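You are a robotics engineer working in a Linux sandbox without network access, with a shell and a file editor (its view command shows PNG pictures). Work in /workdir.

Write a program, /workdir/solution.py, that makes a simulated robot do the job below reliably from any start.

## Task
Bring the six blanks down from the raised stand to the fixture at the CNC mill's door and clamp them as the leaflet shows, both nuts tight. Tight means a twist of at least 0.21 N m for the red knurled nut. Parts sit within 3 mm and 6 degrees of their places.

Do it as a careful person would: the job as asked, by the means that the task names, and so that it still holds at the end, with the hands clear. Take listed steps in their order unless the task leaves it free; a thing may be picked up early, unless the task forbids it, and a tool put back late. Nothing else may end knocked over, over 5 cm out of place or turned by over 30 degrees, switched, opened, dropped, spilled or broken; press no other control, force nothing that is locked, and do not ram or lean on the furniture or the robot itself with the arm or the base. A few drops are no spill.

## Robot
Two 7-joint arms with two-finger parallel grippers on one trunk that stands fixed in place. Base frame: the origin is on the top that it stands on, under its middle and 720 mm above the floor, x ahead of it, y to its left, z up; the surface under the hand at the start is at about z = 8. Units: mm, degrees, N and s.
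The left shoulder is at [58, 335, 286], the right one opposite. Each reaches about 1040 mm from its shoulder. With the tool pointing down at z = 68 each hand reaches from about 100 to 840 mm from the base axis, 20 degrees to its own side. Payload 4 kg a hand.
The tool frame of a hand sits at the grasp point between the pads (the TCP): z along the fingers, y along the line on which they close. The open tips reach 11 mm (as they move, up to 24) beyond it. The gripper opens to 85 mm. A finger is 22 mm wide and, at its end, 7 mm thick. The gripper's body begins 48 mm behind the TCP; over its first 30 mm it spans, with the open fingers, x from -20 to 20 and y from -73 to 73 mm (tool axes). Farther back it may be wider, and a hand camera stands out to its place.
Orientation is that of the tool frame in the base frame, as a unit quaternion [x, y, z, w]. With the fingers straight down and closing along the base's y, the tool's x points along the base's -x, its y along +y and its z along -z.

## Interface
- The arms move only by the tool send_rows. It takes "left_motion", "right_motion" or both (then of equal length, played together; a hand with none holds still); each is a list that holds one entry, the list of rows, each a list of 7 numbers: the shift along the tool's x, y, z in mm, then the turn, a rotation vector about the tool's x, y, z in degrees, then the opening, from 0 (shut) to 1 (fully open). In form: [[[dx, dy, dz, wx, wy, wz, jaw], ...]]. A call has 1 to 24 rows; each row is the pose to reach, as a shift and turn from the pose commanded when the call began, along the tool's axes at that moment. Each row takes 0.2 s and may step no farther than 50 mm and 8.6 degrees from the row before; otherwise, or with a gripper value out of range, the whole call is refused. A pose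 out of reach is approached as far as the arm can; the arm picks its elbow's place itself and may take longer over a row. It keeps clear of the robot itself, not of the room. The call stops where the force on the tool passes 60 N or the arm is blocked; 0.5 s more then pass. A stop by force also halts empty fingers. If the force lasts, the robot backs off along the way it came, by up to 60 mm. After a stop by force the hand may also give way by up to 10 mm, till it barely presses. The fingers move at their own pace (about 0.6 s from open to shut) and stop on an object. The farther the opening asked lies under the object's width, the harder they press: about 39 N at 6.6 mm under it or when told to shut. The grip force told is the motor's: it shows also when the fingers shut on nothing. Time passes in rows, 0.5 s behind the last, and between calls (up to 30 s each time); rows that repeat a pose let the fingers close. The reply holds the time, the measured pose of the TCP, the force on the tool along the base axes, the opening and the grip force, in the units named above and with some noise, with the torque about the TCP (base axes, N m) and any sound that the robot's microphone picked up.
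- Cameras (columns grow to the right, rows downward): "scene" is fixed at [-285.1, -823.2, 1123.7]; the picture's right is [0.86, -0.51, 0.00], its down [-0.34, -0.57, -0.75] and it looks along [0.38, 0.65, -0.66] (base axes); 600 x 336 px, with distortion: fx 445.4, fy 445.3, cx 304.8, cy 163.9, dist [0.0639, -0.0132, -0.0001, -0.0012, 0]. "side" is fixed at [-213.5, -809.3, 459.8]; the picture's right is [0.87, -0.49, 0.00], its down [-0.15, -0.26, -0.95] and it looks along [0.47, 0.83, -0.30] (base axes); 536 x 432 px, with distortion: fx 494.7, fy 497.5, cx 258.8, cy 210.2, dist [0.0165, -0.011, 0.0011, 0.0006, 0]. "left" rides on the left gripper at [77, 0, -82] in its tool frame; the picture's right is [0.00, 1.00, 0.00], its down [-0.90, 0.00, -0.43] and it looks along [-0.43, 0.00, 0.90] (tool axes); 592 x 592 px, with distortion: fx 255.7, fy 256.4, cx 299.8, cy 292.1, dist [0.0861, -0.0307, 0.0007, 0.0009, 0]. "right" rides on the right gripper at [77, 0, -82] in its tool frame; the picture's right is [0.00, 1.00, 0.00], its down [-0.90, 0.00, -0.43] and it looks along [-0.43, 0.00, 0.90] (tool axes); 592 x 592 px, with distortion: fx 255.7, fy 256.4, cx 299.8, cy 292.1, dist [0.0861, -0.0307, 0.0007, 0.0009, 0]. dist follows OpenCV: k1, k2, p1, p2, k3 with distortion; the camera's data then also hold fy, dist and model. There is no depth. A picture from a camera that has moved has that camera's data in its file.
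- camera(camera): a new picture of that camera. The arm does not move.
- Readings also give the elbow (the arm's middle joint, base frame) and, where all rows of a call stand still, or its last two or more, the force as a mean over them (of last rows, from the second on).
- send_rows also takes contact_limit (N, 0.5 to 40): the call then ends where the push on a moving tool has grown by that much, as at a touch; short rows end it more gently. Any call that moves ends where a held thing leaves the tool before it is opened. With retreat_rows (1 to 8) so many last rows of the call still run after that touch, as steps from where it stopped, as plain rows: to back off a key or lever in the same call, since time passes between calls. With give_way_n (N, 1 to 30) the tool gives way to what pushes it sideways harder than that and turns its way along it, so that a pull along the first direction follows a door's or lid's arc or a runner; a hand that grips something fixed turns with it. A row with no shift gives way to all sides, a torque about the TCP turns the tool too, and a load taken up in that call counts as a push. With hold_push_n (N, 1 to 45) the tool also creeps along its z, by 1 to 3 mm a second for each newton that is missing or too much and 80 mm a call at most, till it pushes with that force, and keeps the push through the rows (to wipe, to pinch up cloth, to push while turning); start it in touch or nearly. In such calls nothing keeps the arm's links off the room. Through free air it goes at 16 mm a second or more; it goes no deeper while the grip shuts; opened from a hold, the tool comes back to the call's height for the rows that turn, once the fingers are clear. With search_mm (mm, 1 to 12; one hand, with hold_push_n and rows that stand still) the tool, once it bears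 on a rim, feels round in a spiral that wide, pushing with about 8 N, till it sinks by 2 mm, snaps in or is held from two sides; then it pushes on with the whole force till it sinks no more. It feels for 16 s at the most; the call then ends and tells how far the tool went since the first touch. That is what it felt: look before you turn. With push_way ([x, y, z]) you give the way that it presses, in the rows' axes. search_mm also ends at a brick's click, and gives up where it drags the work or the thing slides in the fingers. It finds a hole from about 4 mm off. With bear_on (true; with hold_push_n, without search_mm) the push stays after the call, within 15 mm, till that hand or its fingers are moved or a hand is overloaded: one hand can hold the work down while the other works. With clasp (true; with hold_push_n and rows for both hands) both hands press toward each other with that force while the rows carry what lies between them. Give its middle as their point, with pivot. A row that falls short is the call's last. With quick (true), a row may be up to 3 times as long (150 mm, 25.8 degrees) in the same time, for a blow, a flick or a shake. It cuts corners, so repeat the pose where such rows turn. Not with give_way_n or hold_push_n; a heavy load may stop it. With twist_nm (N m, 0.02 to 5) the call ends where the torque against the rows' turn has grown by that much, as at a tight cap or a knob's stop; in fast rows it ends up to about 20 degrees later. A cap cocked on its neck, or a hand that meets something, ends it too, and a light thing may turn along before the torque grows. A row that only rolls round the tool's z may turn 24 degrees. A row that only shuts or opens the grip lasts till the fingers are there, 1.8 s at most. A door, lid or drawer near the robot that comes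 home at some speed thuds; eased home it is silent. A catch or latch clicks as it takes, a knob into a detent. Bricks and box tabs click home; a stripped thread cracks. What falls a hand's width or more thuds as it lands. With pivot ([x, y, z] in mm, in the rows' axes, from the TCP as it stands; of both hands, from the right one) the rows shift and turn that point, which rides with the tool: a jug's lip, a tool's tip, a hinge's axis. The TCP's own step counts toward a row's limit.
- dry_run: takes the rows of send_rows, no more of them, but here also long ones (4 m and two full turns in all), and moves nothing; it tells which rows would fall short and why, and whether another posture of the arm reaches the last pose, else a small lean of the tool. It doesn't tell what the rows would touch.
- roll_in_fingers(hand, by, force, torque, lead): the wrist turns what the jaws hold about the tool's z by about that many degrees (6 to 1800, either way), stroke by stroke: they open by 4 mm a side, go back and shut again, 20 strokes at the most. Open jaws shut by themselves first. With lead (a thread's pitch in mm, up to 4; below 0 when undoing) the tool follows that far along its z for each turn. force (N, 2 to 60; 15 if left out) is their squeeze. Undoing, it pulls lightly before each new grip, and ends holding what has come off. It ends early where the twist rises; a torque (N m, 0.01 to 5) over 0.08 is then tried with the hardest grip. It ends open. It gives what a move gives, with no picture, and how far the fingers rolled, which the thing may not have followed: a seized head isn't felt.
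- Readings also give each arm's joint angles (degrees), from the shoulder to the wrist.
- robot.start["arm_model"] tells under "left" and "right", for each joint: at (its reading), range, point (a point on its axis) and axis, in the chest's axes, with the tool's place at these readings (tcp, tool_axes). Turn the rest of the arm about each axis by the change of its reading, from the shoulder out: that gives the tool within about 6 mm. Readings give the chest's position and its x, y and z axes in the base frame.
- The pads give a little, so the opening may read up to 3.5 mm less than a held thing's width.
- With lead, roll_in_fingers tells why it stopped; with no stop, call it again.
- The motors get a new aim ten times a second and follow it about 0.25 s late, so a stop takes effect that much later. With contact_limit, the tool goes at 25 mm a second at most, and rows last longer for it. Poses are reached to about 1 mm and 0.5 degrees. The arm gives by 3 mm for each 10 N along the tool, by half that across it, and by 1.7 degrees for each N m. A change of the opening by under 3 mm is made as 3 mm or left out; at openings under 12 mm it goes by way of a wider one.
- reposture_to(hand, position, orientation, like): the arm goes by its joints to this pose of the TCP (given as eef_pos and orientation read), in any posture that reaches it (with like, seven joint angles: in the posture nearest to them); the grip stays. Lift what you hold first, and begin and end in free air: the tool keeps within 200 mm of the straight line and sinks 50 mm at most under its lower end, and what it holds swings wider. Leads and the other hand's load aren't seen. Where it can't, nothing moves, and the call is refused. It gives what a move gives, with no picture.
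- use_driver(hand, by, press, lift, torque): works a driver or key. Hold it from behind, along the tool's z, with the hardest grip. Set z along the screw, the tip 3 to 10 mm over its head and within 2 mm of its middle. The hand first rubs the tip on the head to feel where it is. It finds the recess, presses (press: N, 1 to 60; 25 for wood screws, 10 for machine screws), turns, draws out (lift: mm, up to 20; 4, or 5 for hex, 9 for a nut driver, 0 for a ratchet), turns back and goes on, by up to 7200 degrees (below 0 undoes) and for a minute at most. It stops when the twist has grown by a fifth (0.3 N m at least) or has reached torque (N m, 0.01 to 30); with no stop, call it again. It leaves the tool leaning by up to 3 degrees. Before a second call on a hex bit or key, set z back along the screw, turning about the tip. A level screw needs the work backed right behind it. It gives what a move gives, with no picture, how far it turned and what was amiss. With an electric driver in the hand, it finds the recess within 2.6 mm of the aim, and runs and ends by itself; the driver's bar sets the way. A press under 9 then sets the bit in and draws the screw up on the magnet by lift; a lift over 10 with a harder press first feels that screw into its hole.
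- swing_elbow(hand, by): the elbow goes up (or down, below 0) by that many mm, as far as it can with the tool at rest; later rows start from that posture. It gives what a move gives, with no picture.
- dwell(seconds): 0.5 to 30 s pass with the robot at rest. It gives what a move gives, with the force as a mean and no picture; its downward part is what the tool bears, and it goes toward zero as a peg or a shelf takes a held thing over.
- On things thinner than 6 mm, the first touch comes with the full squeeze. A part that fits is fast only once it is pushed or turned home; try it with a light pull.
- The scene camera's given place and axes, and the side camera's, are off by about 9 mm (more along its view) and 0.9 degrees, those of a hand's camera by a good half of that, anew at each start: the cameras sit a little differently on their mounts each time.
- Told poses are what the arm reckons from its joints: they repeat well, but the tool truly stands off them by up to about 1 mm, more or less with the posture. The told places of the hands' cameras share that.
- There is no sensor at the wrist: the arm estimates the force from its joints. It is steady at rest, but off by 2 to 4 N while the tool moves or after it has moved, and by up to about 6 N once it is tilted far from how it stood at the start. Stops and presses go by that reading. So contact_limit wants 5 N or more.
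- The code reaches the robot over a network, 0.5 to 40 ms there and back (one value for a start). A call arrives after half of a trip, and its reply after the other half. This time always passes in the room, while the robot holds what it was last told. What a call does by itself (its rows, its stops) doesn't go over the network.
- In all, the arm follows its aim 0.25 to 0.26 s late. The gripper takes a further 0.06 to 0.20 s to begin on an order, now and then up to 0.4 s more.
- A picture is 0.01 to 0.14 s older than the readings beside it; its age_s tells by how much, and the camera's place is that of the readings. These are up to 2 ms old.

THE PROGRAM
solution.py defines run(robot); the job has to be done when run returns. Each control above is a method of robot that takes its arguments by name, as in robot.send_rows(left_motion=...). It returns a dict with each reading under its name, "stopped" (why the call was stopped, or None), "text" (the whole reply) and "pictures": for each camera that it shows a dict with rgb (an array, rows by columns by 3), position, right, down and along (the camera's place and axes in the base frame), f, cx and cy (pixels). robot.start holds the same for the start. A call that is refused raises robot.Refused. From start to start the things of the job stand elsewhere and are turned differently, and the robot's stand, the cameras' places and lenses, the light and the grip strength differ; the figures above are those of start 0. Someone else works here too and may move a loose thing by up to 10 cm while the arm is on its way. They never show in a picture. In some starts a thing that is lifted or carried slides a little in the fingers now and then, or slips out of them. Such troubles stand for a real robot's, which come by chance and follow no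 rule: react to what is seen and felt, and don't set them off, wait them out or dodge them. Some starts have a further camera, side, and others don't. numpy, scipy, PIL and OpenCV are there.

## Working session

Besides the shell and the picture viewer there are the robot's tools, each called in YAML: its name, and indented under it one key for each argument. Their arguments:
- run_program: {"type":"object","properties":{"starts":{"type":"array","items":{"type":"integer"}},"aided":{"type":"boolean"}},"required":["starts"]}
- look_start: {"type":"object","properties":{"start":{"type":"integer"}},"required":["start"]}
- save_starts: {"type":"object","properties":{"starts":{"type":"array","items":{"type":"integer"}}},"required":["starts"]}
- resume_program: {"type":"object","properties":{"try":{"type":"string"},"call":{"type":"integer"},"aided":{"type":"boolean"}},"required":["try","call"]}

Start 0 reads:
t: 0.0
left_eef_pos: [334.9, 487.3, 379.9]
left_orientation: [0.0, 1.0, 0.0, 0.0]
left_ft_force: [0.0, 0.0, 0.0]
left_wrist_torque: [0.0, 0.0, 0.0]
left_width: 85.2
left_grip_force: 0.1
left_joint angles: [-27.0, 0.4, 3.0, 92.8, 0.0, 86.9, -150.0]
left_elbow: [60.1, 336.0, 706.9]
right_eef_pos: [372.0, 52.7, 424.2]
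right_orientation: [-0.001, 1.0, 0.0, 0.0]
right_ft_force: [0.0, 0.0, 0.0]
right_wrist_torque: [0.0, 0.0, 0.0]
right_width: 85.2
right_grip_force: 0.0
right_joint angles: [50.9, 26.5, 0.5, 50.4, -0.3, 103.1, 129.6]
right_elbow: [182.9, -188.1, 663.0]
chest position: [-0.1, -0.2, 285.8]
chest axes: [[1.0, 0.0004, 0.0], [-0.0004, 1.0, 0.0], [0.0, 0.0, 1.0]]
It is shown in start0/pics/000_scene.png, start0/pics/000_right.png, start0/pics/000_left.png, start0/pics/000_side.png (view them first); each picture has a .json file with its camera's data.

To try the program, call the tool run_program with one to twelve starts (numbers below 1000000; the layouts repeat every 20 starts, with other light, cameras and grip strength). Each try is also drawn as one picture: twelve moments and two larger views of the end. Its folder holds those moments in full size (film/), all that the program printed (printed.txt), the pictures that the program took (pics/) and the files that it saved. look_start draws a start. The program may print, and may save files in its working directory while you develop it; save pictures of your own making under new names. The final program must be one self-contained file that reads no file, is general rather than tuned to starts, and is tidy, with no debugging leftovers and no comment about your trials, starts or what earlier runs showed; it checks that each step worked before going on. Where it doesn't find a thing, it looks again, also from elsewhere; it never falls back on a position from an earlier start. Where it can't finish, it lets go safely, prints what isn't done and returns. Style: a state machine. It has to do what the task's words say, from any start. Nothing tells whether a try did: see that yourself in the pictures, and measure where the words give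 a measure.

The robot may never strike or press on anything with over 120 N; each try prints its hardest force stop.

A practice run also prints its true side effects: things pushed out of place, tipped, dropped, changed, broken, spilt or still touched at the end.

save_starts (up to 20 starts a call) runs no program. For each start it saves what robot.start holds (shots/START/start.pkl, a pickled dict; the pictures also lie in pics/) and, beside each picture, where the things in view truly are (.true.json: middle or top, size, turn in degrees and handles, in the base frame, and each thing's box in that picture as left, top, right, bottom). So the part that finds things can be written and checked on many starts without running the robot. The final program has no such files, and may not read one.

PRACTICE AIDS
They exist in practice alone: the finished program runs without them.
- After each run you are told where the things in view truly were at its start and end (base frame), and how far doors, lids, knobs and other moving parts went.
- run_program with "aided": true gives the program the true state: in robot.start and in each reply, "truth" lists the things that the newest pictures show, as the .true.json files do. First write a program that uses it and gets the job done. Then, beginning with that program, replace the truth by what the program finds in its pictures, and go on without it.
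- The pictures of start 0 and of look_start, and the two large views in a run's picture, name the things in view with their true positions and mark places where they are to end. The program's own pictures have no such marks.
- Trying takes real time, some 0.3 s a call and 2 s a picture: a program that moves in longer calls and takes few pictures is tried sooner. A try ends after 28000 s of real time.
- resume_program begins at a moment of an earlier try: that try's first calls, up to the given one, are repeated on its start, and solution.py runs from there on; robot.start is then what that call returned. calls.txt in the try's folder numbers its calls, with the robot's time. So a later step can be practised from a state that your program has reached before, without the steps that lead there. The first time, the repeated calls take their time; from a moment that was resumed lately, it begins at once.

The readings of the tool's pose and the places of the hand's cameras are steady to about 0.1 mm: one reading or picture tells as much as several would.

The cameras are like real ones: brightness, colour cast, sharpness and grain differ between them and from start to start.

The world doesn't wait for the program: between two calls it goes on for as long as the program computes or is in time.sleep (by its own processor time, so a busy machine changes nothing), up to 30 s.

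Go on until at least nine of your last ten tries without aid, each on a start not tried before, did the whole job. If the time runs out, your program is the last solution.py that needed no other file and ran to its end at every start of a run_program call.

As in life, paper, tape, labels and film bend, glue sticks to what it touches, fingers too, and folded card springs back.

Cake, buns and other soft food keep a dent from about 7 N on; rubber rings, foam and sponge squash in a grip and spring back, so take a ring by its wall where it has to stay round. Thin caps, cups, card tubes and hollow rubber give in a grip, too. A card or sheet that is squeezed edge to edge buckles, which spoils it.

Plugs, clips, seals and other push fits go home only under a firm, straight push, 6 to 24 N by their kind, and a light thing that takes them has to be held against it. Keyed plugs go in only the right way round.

```bash
cd /workdir && ls -laR . | head -50 && cat start0/pics/*.json; nproc; free -g; python3 -V
```

```text
.:
total 16
drwxr-xr-x  4 agent agent 4096 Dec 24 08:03 .
drwxr-xr-x 22 root  root  4096 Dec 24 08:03 ..
drwxr-xr-x  2 agent agent 4096 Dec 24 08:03 pics
drwxr-xr-x  3 agent agent 4096 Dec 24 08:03 start0

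./pics:
total 8
drwxr-xr-x 2 agent agent 4096 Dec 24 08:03 .
drwxr-xr-x 4 agent agent 4096 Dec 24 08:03 ..

./start0:
total 12
drwxr-xr-x 3 agent agent 4096 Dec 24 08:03 .
drwxr-xr-x 4 agent agent 4096 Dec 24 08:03 ..
drwxr-xr-x 2 agent agent 4096 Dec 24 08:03 pics

./start0/pics:
total 1556
drwxr-xr-x 2 agent agent   4096 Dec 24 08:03 .
drwxr-xr-x 3 agent agent   4096 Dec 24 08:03 ..
-rw-r--r-- 1 agent agent    272 Jan  1  1970 000_left.json
-rw-r--r-- 1 agent agent 415534 Jan  1  1970 000_left.png
-rw-r--r-- 1 agent agent    269 Jan  1  1970 000_right.json
-rw-r--r-- 1 agent agent 543733 Jan  1  1970 000_right.png
-rw-r--r-- 1 agent agent    277 Jan  1  1970 000_scene.json
-rw-r--r-- 1 agent agent 285334 Jan  1  1970 000_scene.png
-rw-r--r-- 1 agent agent    273 Jan  1  1970 000_side.json
-rw-r--r-- 1 agent agent 318275 Jan  1  1970 000_side.png
{"position": [258.7, 486.9, 461.8], "right": [-0.0001, 1.0, -0.0005], "down": [0.9027, 0.0002, 0.4304], "along": [0.4304, -0.0004, -0.9027], "f": 255.7, "cx": 299.8, "cy": 292.1, "fy": 256.4, "dist": [0.0861, -0.0307, 0.0007, 0.0009, 0], "model": "radial", "age_s": 0.019}{"position": [295.2, 53.1, 505.3], "right": [-0.0015, 1.0, 0.0005], "down": [0.9026, 0.0011, 0.4306], "along": [0.4306, 0.0011, -0.9026], "f": 255.7, "cx": 299.8, "cy": 292.1, "fy": 256.4, "dist": [0.0861, -0.0307, 0.0007, 0.0009, 0], "model": "radial", "age_s": 0.047}{"position": [-285.1, -823.2, 1123.7], "right": [0.8616, -0.5076, 0.0], "down": [-0.3355, -0.5695, -0.7504], "along": [0.3809, 0.6465, -0.661], "f": 445.4, "cx": 304.8, "cy": 163.9, "fy": 445.3, "dist": [0.0639, -0.0132, -0.0001, -0.0012, 0], "model": "radial", "age_s": 0.042}{"position": [-213.5, -809.3, 459.8], "right": [0.8692, -0.4945, 0.0], "down": [-0.1493, -0.2625, -0.9533], "along": [0.4714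, 0.8286, -0.302], "f": 494.7, "cx": 258.8, "cy": 210.2, "fy": 497.5, "dist": [0.0165, -0.011, 0.0011, 0.0006, 0], "model": "radial", "age_s": 0.027}2
               total        used        free      shared  buff/cache   available
Mem:               3           0           3           0           0           3
Swap:              0           0           0
Python 3.13.15
```

View /workdir/start0/pics/000_scene.png

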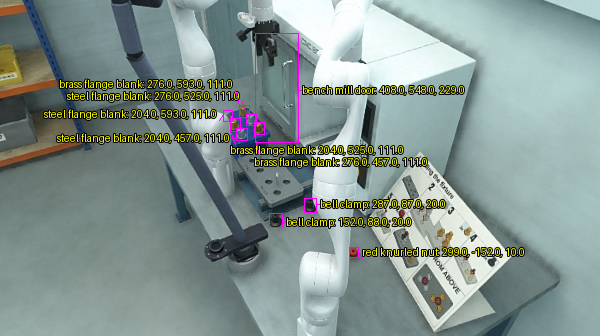

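View /workdir/start0/pics/000_right.png

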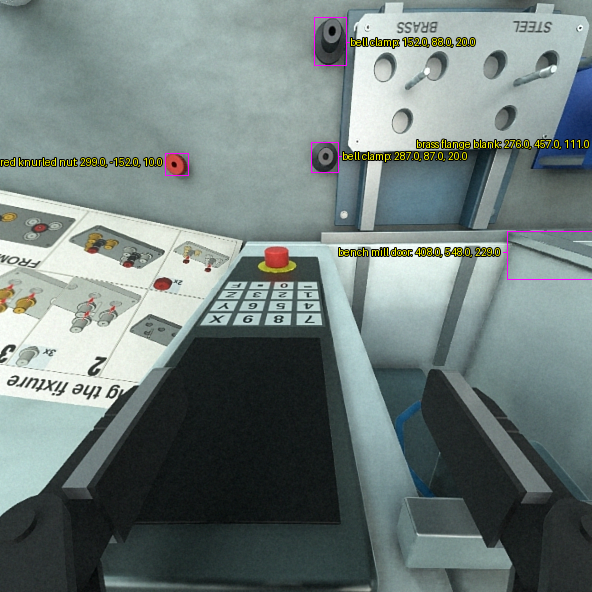

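View /workdir/start0/pics/000_left.png

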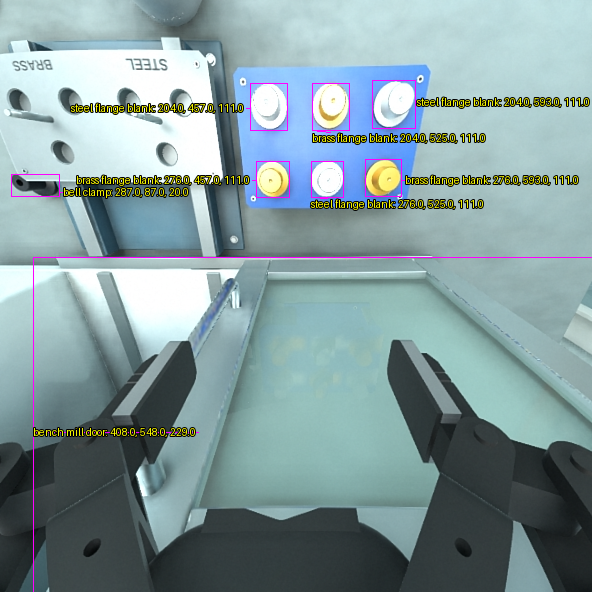

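View /workdir/start0/pics/000_side.png

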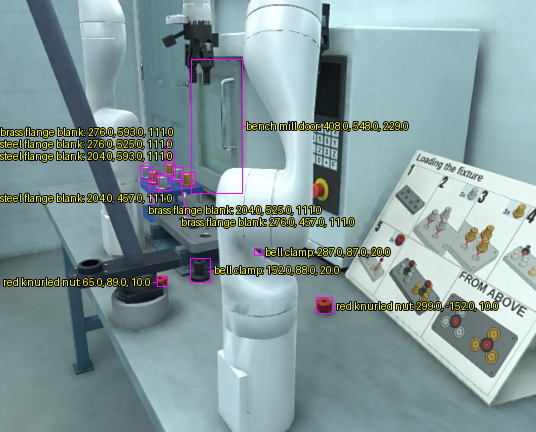

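save_starts:
  starts: [0,1,2,3,4,5,6,7,8,9,10,11,12,13,14,15,16,17,18,19]

```text
shots/0: start.pkl, pics/000_scene.true.json, pics/000_right.true.json, pics/000_left.true.json, pics/000_side.true.json
shots/1: start.pkl, pics/000_scene.true.json, pics/000_right.true.json, pics/000_left.true.json, pics/000_side.true.json
shots/2: start.pkl, pics/000_scene.true.json, pics/000_right.true.json, pics/000_left.true.json, pics/000_side.true.json
shots/3: start.pkl, pics/000_scene.true.json, pics/000_right.true.json, pics/000_left.true.json, pics/000_side.true.json
shots/4: start.pkl, pics/000_scene.true.json, pics/000_right.true.json, pics/000_left.true.json, pics/000_side.true.json
shots/5: start.pkl, pics/000_scene.true.json, pics/000_right.true.json, pics/000_left.true.json, pics/000_side.true.json
shots/6: start.pkl, pics/000_scene.true.json, pics/000_right.true.json, pics/000_left.true.json, pics/000_side.true.json
shots/7: start.pkl, pics/000_scene.true.json, pics/000_right.true.json, pics/000_left.true.json, pics/000_side.true.json
shots/8: start.pkl, pics/000_scene.true.json, pics/000_right.true.json, pics/000_left.true.json, pics/000_side.true.json
shots/9: start.pkl, pics/000_scene.true.json, pics/000_right.true.json, pics/000_left.true.json, pics/000_side.true.json
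shots/10: start.pkl, pics/000_scene.true.json, pics/000_right.true.json, pics/000_left.true.json, pics/000_side.true.json
shots/11: start.pkl, pics/000_scene.true.json, pics/000_right.true.json, pics/000_left.true.json, pics/000_side.true.json
shots/12: start.pkl, pics/000_scene.true.json, pics/000_right.true.json, pics/000_left.true.json, pics/000_side.true.json
shots/13: start.pkl, pics/000_scene.true.json, pics/000_right.true.json, pics/000_left.true.json, pics/000_side.true.json
shots/14: start.pkl, pics/000_scene.true.json, pics/000_right.true.json, pics/000_left.true.json, pics/000_side.true.json
shots/15: start.pkl, pics/000_scene.true.json, pics/000_right.true.json, pics/000_left.true.json, pics/000_side.true.json
shots/16: start.pkl, pics/000_scene.true.json, pics/000_right.true.json, pics/000_left.true.json, pics/000_side.true.json
shots/17: start.pkl, pics/000_scene.true.json, pics/000_right.true.json, pics/000_left.true.json, pics/000_side.true.json
shots/18: start.pkl, pics/000_scene.true.json, pics/000_right.true.json, pics/000_left.true.json, pics/000_side.true.json
shots/19: start.pkl, pics/000_scene.true.json, pics/000_right.true.json, pics/000_left.true.json, pics/000_side.true.json
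```

```bash
cd /workdir && ls -R shots/0 shots/1 && cat shots/0/pics/*.true.json && python3 -c "
import pickle
d=pickle.load(open('shots/0/start.pkl','rb'))
for k,v in d.items():
    if k=='pictures':
        for c,p in v.items():
            print(c,{a:(b if a!='rgb' else b.shape) for a,b in p.items()})
    else: print(k,repr(v))
"; pip list 2>/dev/null
```

```text
shots/0:
pics
start.pkl

shots/0/pics:
000_left.json
000_left.png
000_left.true.json
000_right.json
000_right.png
000_right.true.json
000_scene.json
000_scene.png
000_scene.true.json
000_side.json
000_side.png
000_side.true.json

shots/1:
pics
start.pkl

shots/1/pics:
000_left.json
000_left.png
000_left.true.json
000_right.json
000_right.png
000_right.true.json
000_scene.json
000_scene.png
000_scene.true.json
000_side.json
000_side.png
000_side.true.json
{"time_s": 0.0, "things": [{"name": "steel flange blank", "centre": [204.0, 593.0, 111.0], "size": [40.0, 40.0, 46.0], "yaw": -90.0, "tilt": 0, "foot_top_z": [88.0, 134.0], "box": [372, 80, 415, 128]}, {"name": "steel flange blank", "centre": [204.0, 457.0, 111.0], "size": [40.0, 40.0, 46.0], "yaw": -90.0, "tilt": 0, "foot_top_z": [88.0, 134.0], "box": [250, 83, 287, 130]}, {"name": "steel flange blank", "centre": [276.0, 525.0, 111.0], "size": [40.0, 40.0, 46.0], "yaw": -90.0, "tilt": 0, "foot_top_z": [88.0, 134.0], "box": [311, 161, 343, 197]}, {"name": "brass flange blank", "centre": [204.0, 525.0, 111.0], "size": [40.0, 40.0, 46.0], "yaw": -90.0, "tilt": 0, "foot_top_z": [88.0, 134.0], "box": [312, 83, 349, 130]}, {"name": "brass flange blank", "centre": [276.0, 593.0, 111.0], "size": [40.0, 40.0, 46.0], "yaw": -90.0, "tilt": 0, "foot_top_z": [88.0, 134.0], "box": [365, 159, 401, 196]}, {"name": "brass flange blank", "centre": [276.0, 457.0, 111.0], "size":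 [40.0, 40.0, 46.0], "yaw": -90.0, "tilt": 0, "foot_top_z": [88.0, 134.0], "box": [256, 161, 289, 197]}, {"name": "bell clamp", "centre": [152.0, 88.0, 20.0], "size": [43.0, 43.0, 40.0], "yaw": 106.0, "tilt": 0, "foot_top_z": [0.0, 40.0]}, {"name": "bell clamp", "centre": [287.0, 87.0, 20.0], "size": [43.0, 43.0, 40.0], "yaw": 70.0, "tilt": 0, "foot_top_z": [0.0, 40.0], "box": [11, 174, 59, 196]}, {"name": "red knurled nut", "centre": [65.0, 89.0, 10.0], "size": [30.0, 30.0, 20.0], "yaw": 26.0, "tilt": 0, "foot_top_z": [0.0, 20.0]}, {"name": "red knurled nut", "centre": [299.0, -152.0, 10.0], "size": [30.0, 30.0, 20.0], "yaw": 24.0, "tilt": 0, "foot_top_z": [0.0, 20.0]}, {"name": "bench mill door", "centre": [408.0, 548.0, 229.0], "handles": [[371.0, 417.0, 290.0]], "moves": "slides", "axis": [0.0, 1.0, 0.0], "now": 305.0, "shut_open": [0.0, 305.0], "box": [33, 257, 621, 605]}]}{"time_s": 0.0, "things": [{"name": "steel flange blank", "centre": [204.0, 593.0, 111.0], "size": [40.0, 40.0, 46.0], "yaw": -90.0, "tilt": 0, "foot_top_z": [88.0, 134.0]}, {"name": "steel flange blank", "centre": [204.0, 457.0, 111.0], "size": [40.0, 40.0, 46.0], "yaw": -90.0, "tilt": 0, "foot_top_z": [88.0, 134.0]}, {"name": "steel flange blank", "centre": [276.0, 525.0, 111.0], "size": [40.0, 40.0, 46.0], "yaw": -90.0, "tilt": 0, "foot_top_z": [88.0, 134.0]}, {"name": "brass flange blank", "centre": [204.0, 525.0, 111.0], "size": [40.0, 40.0, 46.0], "yaw": -90.0, "tilt": 0, "foot_top_z": [88.0, 134.0]}, {"name": "brass flange blank", "centre": [276.0, 593.0, 111.0], "size": [40.0, 40.0, 46.0], "yaw": -90.0, "tilt": 0, "foot_top_z": [88.0, 134.0]}, {"name": "brass flange blank", "centre": [276.0, 457.0, 111.0], "size": [40.0, 40.0, 46.0], "yaw": -90.0, "tilt": 0, "foot_top_z": [88.0, 134.0], "box":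 [616, 135, 621, 155]}, {"name": "bell clamp", "centre": [152.0, 88.0, 20.0], "size": [43.0, 43.0, 40.0], "yaw": 106.0, "tilt": 0, "foot_top_z": [0.0, 40.0], "box": [314, 17, 346, 65]}, {"name": "bell clamp", "centre": [287.0, 87.0, 20.0], "size": [43.0, 43.0, 40.0], "yaw": 70.0, "tilt": 0, "foot_top_z": [0.0, 40.0], "box": [311, 142, 338, 172]}, {"name": "red knurled nut", "centre": [65.0, 89.0, 10.0], "size": [30.0, 30.0, 20.0], "yaw": 26.0, "tilt": 0, "foot_top_z": [0.0, 20.0]}, {"name": "red knurled nut", "centre": [299.0, -152.0, 10.0], "size": [30.0, 30.0, 20.0], "yaw": 24.0, "tilt": 0, "foot_top_z": [0.0, 20.0], "box": [165, 153, 188, 175]}, {"name": "bench mill door", "centre": [408.0, 548.0, 229.0], "handles": [[371.0, 417.0, 290.0]], "moves": "slides", "axis": [0.0, 1.0, 0.0], "now": 305.0, "shut_open": [0.0, 305.0], "box": [507, 231, 621, 279]}]}{"time_s": 0.0, "things": [{"name": "steel flange blank", "centre": [204.0, 593.0, 111.0], "size": [40.0, 40.0, 46.0], "yaw": -90.0, "tilt": 0, "foot_top_z": [88.0, 134.0], "box": [223, 110, 232, 121]}, {"name": "steel flange blank", "centre": [204.0, 457.0, 111.0], "size": [40.0, 40.0, 46.0], "yaw": -90.0, "tilt": 0, "foot_top_z": [88.0, 134.0], "box": [236, 128, 247, 140]}, {"name": "steel flange blank", "centre": [276.0, 525.0, 111.0], "size": [40.0, 40.0, 46.0], "yaw": -90.0, "tilt": 0, "foot_top_z": [88.0, 134.0], "box": [246, 114, 256, 125]}, {"name": "brass flange blank", "centre": [204.0, 525.0, 111.0], "size": [40.0, 40.0, 46.0], "yaw": -90.0, "tilt": 0, "foot_top_z": [88.0, 134.0], "box": [230, 118, 240, 131]}, {"name": "brass flange blank", "centre": [276.0, 593.0, 111.0], "size": [40.0, 40.0, 46.0], "yaw": -90.0, "tilt": 0, "foot_top_z": [88.0, 134.0], "box": [239, 105, 249, 117]}, {"name": "brass flange blank",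 "centre": [276.0, 457.0, 111.0], "size": [40.0, 40.0, 46.0], "yaw": -90.0, "tilt": 0, "foot_top_z": [88.0, 134.0], "box": [254, 122, 264, 134]}, {"name": "bell clamp", "centre": [152.0, 88.0, 20.0], "size": [43.0, 43.0, 40.0], "yaw": 106.0, "tilt": 0, "foot_top_z": [0.0, 40.0], "box": [269, 213, 282, 227]}, {"name": "bell clamp", "centre": [287.0, 87.0, 20.0], "size": [43.0, 43.0, 40.0], "yaw": 70.0, "tilt": 0, "foot_top_z": [0.0, 40.0], "box": [304, 198, 316, 212]}, {"name": "red knurled nut", "centre": [65.0, 89.0, 10.0], "size": [30.0, 30.0, 20.0], "yaw": 26.0, "tilt": 0, "foot_top_z": [0.0, 20.0]}, {"name": "red knurled nut", "centre": [299.0, -152.0, 10.0], "size": [30.0, 30.0, 20.0], "yaw": 24.0, "tilt": 0, "foot_top_z": [0.0, 20.0], "box": [349, 247, 358, 257]}, {"name": "bench mill door", "centre": [408.0, 548.0, 229.0], "handles": [[371.0, 417.0, 290.0]], "moves": "slides", "axis": [0.0, 1.0, 0.0], "now": 305.0, "shut_open": [0.0, 305.0], "box": [255, 33, 298, 142]}]}{"time_s": 0.0, "things": [{"name": "steel flange blank", "centre": [204.0, 593.0, 111.0], "size": [40.0, 40.0, 46.0], "yaw": -90.0, "tilt": 0, "foot_top_z": [88.0, 134.0], "box": [140, 166, 152, 180]}, {"name": "steel flange blank", "centre": [204.0, 457.0, 111.0], "size": [40.0, 40.0, 46.0], "yaw": -90.0, "tilt": 0, "foot_top_z": [88.0, 134.0], "box": [155, 175, 170, 190]}, {"name": "steel flange blank", "centre": [276.0, 525.0, 111.0], "size": [40.0, 40.0, 46.0], "yaw": -90.0, "tilt": 0, "foot_top_z": [88.0, 134.0], "box": [172, 167, 183, 181]}, {"name": "brass flange blank", "centre": [204.0, 525.0, 111.0], "size": [40.0, 40.0, 46.0], "yaw": -90.0, "tilt": 0, "foot_top_z": [88.0, 134.0], "box": [148, 170, 159, 185]}, {"name": "brass flange blank", "centre": [276.0, 593.0, 111.0], "size": [40.0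, 40.0, 46.0], "yaw": -90.0, "tilt": 0, "foot_top_z": [88.0, 134.0], "box": [164, 163, 175, 176]}, {"name": "brass flange blank", "centre": [276.0, 457.0, 111.0], "size": [40.0, 40.0, 46.0], "yaw": -90.0, "tilt": 0, "foot_top_z": [88.0, 134.0], "box": [181, 172, 195, 187]}, {"name": "bell clamp", "centre": [152.0, 88.0, 20.0], "size": [43.0, 43.0, 40.0], "yaw": 106.0, "tilt": 0, "foot_top_z": [0.0, 40.0], "box": [190, 258, 210, 282]}, {"name": "bell clamp", "centre": [287.0, 87.0, 20.0], "size": [43.0, 43.0, 40.0], "yaw": 70.0, "tilt": 0, "foot_top_z": [0.0, 40.0], "box": [254, 248, 261, 255]}, {"name": "red knurled nut", "centre": [65.0, 89.0, 10.0], "size": [30.0, 30.0, 20.0], "yaw": 26.0, "tilt": 0, "foot_top_z": [0.0, 20.0], "box": [157, 276, 167, 286]}, {"name": "red knurled nut", "centre": [299.0, -152.0, 10.0], "size": [30.0, 30.0, 20.0], "yaw": 24.0, "tilt": 0, "foot_top_z": [0.0, 20.0], "box": [316, 297, 332, 313]}, {"name": "bench mill door", "centre": [408.0, 548.0, 229.0], "handles": [[371.0, 417.0, 290.0]], "moves": "slides", "axis": [0.0, 1.0, 0.0], "now": 305.0, "shut_open": [0.0, 305.0], "box": [191, 59, 242, 193]}]}stopped None
text 't: 0.0\nleft_eef_pos: [334.9, 487.3, 379.9]\nleft_orientation: [0.0, 1.0, 0.0, 0.0]\nleft_ft_force: [0.0, 0.0, 0.0]\nleft_wrist_torque: [0.0, 0.0, 0.0]\nleft_width: 85.2\nleft_grip_force: 0.1\nleft_joint angles: [-27.0, 0.4, 3.0, 92.8, 0.0, 86.9, -150.0]\nleft_elbow: [60.1, 336.0, 706.9]\nright_eef_pos: [372.0, 52.7, 424.2]\nright_orientation: [-0.001, 1.0, 0.0, 0.0]\nright_ft_force: [0.0, 0.0, 0.0]\nright_wrist_torque: [0.0, 0.0, 0.0]\nright_width: 85.2\nright_grip_force: 0.0\nright_joint angles: [50.9, 26.5, 0.5, 50.4, -0.3, 103.1, 129.6]\nright_elbow: [182.9, -188.1, 663.0]\nchest position: [-0.1, -0.2, 285.8]\nchest axes: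 [[1.0, 0.0004, 0.0], [-0.0004, 1.0, 0.0], [0.0, 0.0, 1.0]]'
t 0.0
left_eef_pos [334.9, 487.3, 379.9]
left_orientation [0.0, 1.0, 0.0, 0.0]
left_ft_force [0.0, 0.0, 0.0]
left_wrist_torque [0.0, 0.0, 0.0]
left_width 85.2
left_grip_force 0.1
left_joint angles [-27.0, 0.4, 3.0, 92.8, 0.0, 86.9, -150.0]
left_elbow [60.1, 336.0, 706.9]
right_eef_pos [372.0, 52.7, 424.2]
right_orientation [-0.001, 1.0, 0.0, 0.0]
right_ft_force [0.0, 0.0, 0.0]
right_wrist_torque [0.0, 0.0, 0.0]
right_width 85.2
right_grip_force 0.0
right_joint angles [50.9, 26.5, 0.5, 50.4, -0.3, 103.1, 129.6]
right_elbow [182.9, -188.1, 663.0]
chest position [-0.1, -0.2, 285.8]
chest axes [[1.0, 0.0004, 0.0], [-0.0004, 1.0, 0.0], [0.0, 0.0, 1.0]]
scene {'position': array([-285.1, -823.2, 1123.7]), 'right': array([ 0.8616, -0.5076,  0.    ]), 'down': array([-0.3355, -0.5695, -0.7504]), 'along': array([ 0.3809,  0.6465, -0.661 ]), 'f': 445.4, 'cx': 304.8, 'cy': 163.9, 'fy': 445.3, 'dist': array([ 0.0639, -0.0132, -0.0001, -0.0012,  0.    ]), 'model': 'radial', 'age_s': 0.042, 'rgb': (336, 600, 3)}
right {'position': array([295.2,  53.1, 505.3]), 'right': array([-1.5e-03,  1.0e+00,  5.0e-04]), 'down': array([0.9026, 0.0011, 0.4306]), 'along': array([ 0.4306,  0.0011, -0.9026]), 'f': 255.7, 'cx': 299.8, 'cy': 292.1, 'fy': 256.4, 'dist': array([ 0.0861, -0.0307,  0.0007,  0.0009,  0.    ]), 'model': 'radial', 'age_s': 0.047, 'rgb': (592, 592, 3)}
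left {'position': array([258.7, 486.9, 461.8]), 'right': array([-1.e-04,  1.e+00, -5.e-04]), 'down': array([9.027e-01, 2.000e-04, 4.304e-01]), 'along': array([ 4.304e-01, -4.000e-04, -9.027e-01]), 'f': 255.7, 'cx': 299.8, 'cy': 292.1, 'fy': 256.4, 'dist': array([ 0.0861, -0.0307,  0.0007,  0.0009,  0.    ]), 'model': 'radial', 'age_s': 0.019, 'rgb': (592, 592, 3)}
side {'position': array([-213.5, -809.3,  459.8]), 'right': array([ 0.8692, -0.4945,  0.    ]), 'down': array([-0.1493, -0.2625, -0.9533]), 'along': array([ 0.4714,  0.8286, -0.302 ]), 'f': 494.7, 'cx': 258.8, 'cy': 210.2, 'fy': 497.5, 'dist': array([ 0.0165, -0.011 ,  0.0011,  0.0006,  0.    ]), 'model': 'radial', 'age_s': 0.027, 'rgb': (432, 536, 3)}
arm_model {'left': {'at': [-27.04, 0.35, 2.95, 92.78, 0.0, 86.9, -150.02], 'range': [[-175.0, 175.0], [-126.0, 126.0], [-175.0, 175.0], [2.0, 145.0], [-175.0, 175.0], [-117.0, 117.0], [-175.0, 175.0]], 'point': [[60.0, 330.0, -128.3], [57.6, 334.8, 0.0], [55.8, 341.1, 210.4], [60.1, 336.1, 420.8], [243.6, 434.6, 409.4], [335.3, 487.4, 403.6], [335.2, 487.2, 236.1]], 'axis': [[0.0, 0.0, -1.0], [-0.4546, 0.8907, 0.0], [0.0054, 0.0028, 1.0], [-0.4999, 0.8661, 0.0003], [0.8648, 0.4992, -0.0547], [-0.4999, 0.8661, 0.0003], [-0.0007, -0.0001, -1.0]], 'slides': [False, False, False, False, False, False, False], 'tcp': [335.1, 487.2, 94.1], 'tool_axes': [[-1.0, -0.0003, 0.0007], [-0.0003, 1.0, -0.0001], [-0.0007, -0.0001, -1.0]]}, 'right': {'at': [50.85, 26.46, 0.46, 50.42, -0.26, 103.11, 129.6], 'range': [[-175.0, 175.0], [-126.0, 126.0], [-175.0, 175.0], [2.0, 145.0], [-175.0, 175.0], [-117.0, 117.0], [-175.0, 175.0]], 'point': [[60.0, -330.0, -128.3], [64.2, -333.4, 0.0], [128.3, -264.7, 188.4], [182.6, -188.0, 376.7], [306.8, -27.3, 424.0], [372.3, 52.4, 448.1], [372.1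, 52.6, 280.6]], 'axis': [[0.0, 0.0, 1.0], [-0.7755, 0.6313, 0.0], [-0.2813, -0.3455, -0.8953], [-0.771, 0.6369, -0.0035], [-0.6196, -0.7514, -0.2271], [-0.7716, 0.6361, 0.0009], [0.0005, -0.0008, 1.0]], 'slides': [False, False, False, False, False, False, False], 'tcp': [372.0, 52.8, 138.6], 'tool_axes': [[-1.0, -0.0017, 0.0005], [-0.0017, 1.0, 0.0008], [-0.0005, 0.0008, -1.0]]}}
```

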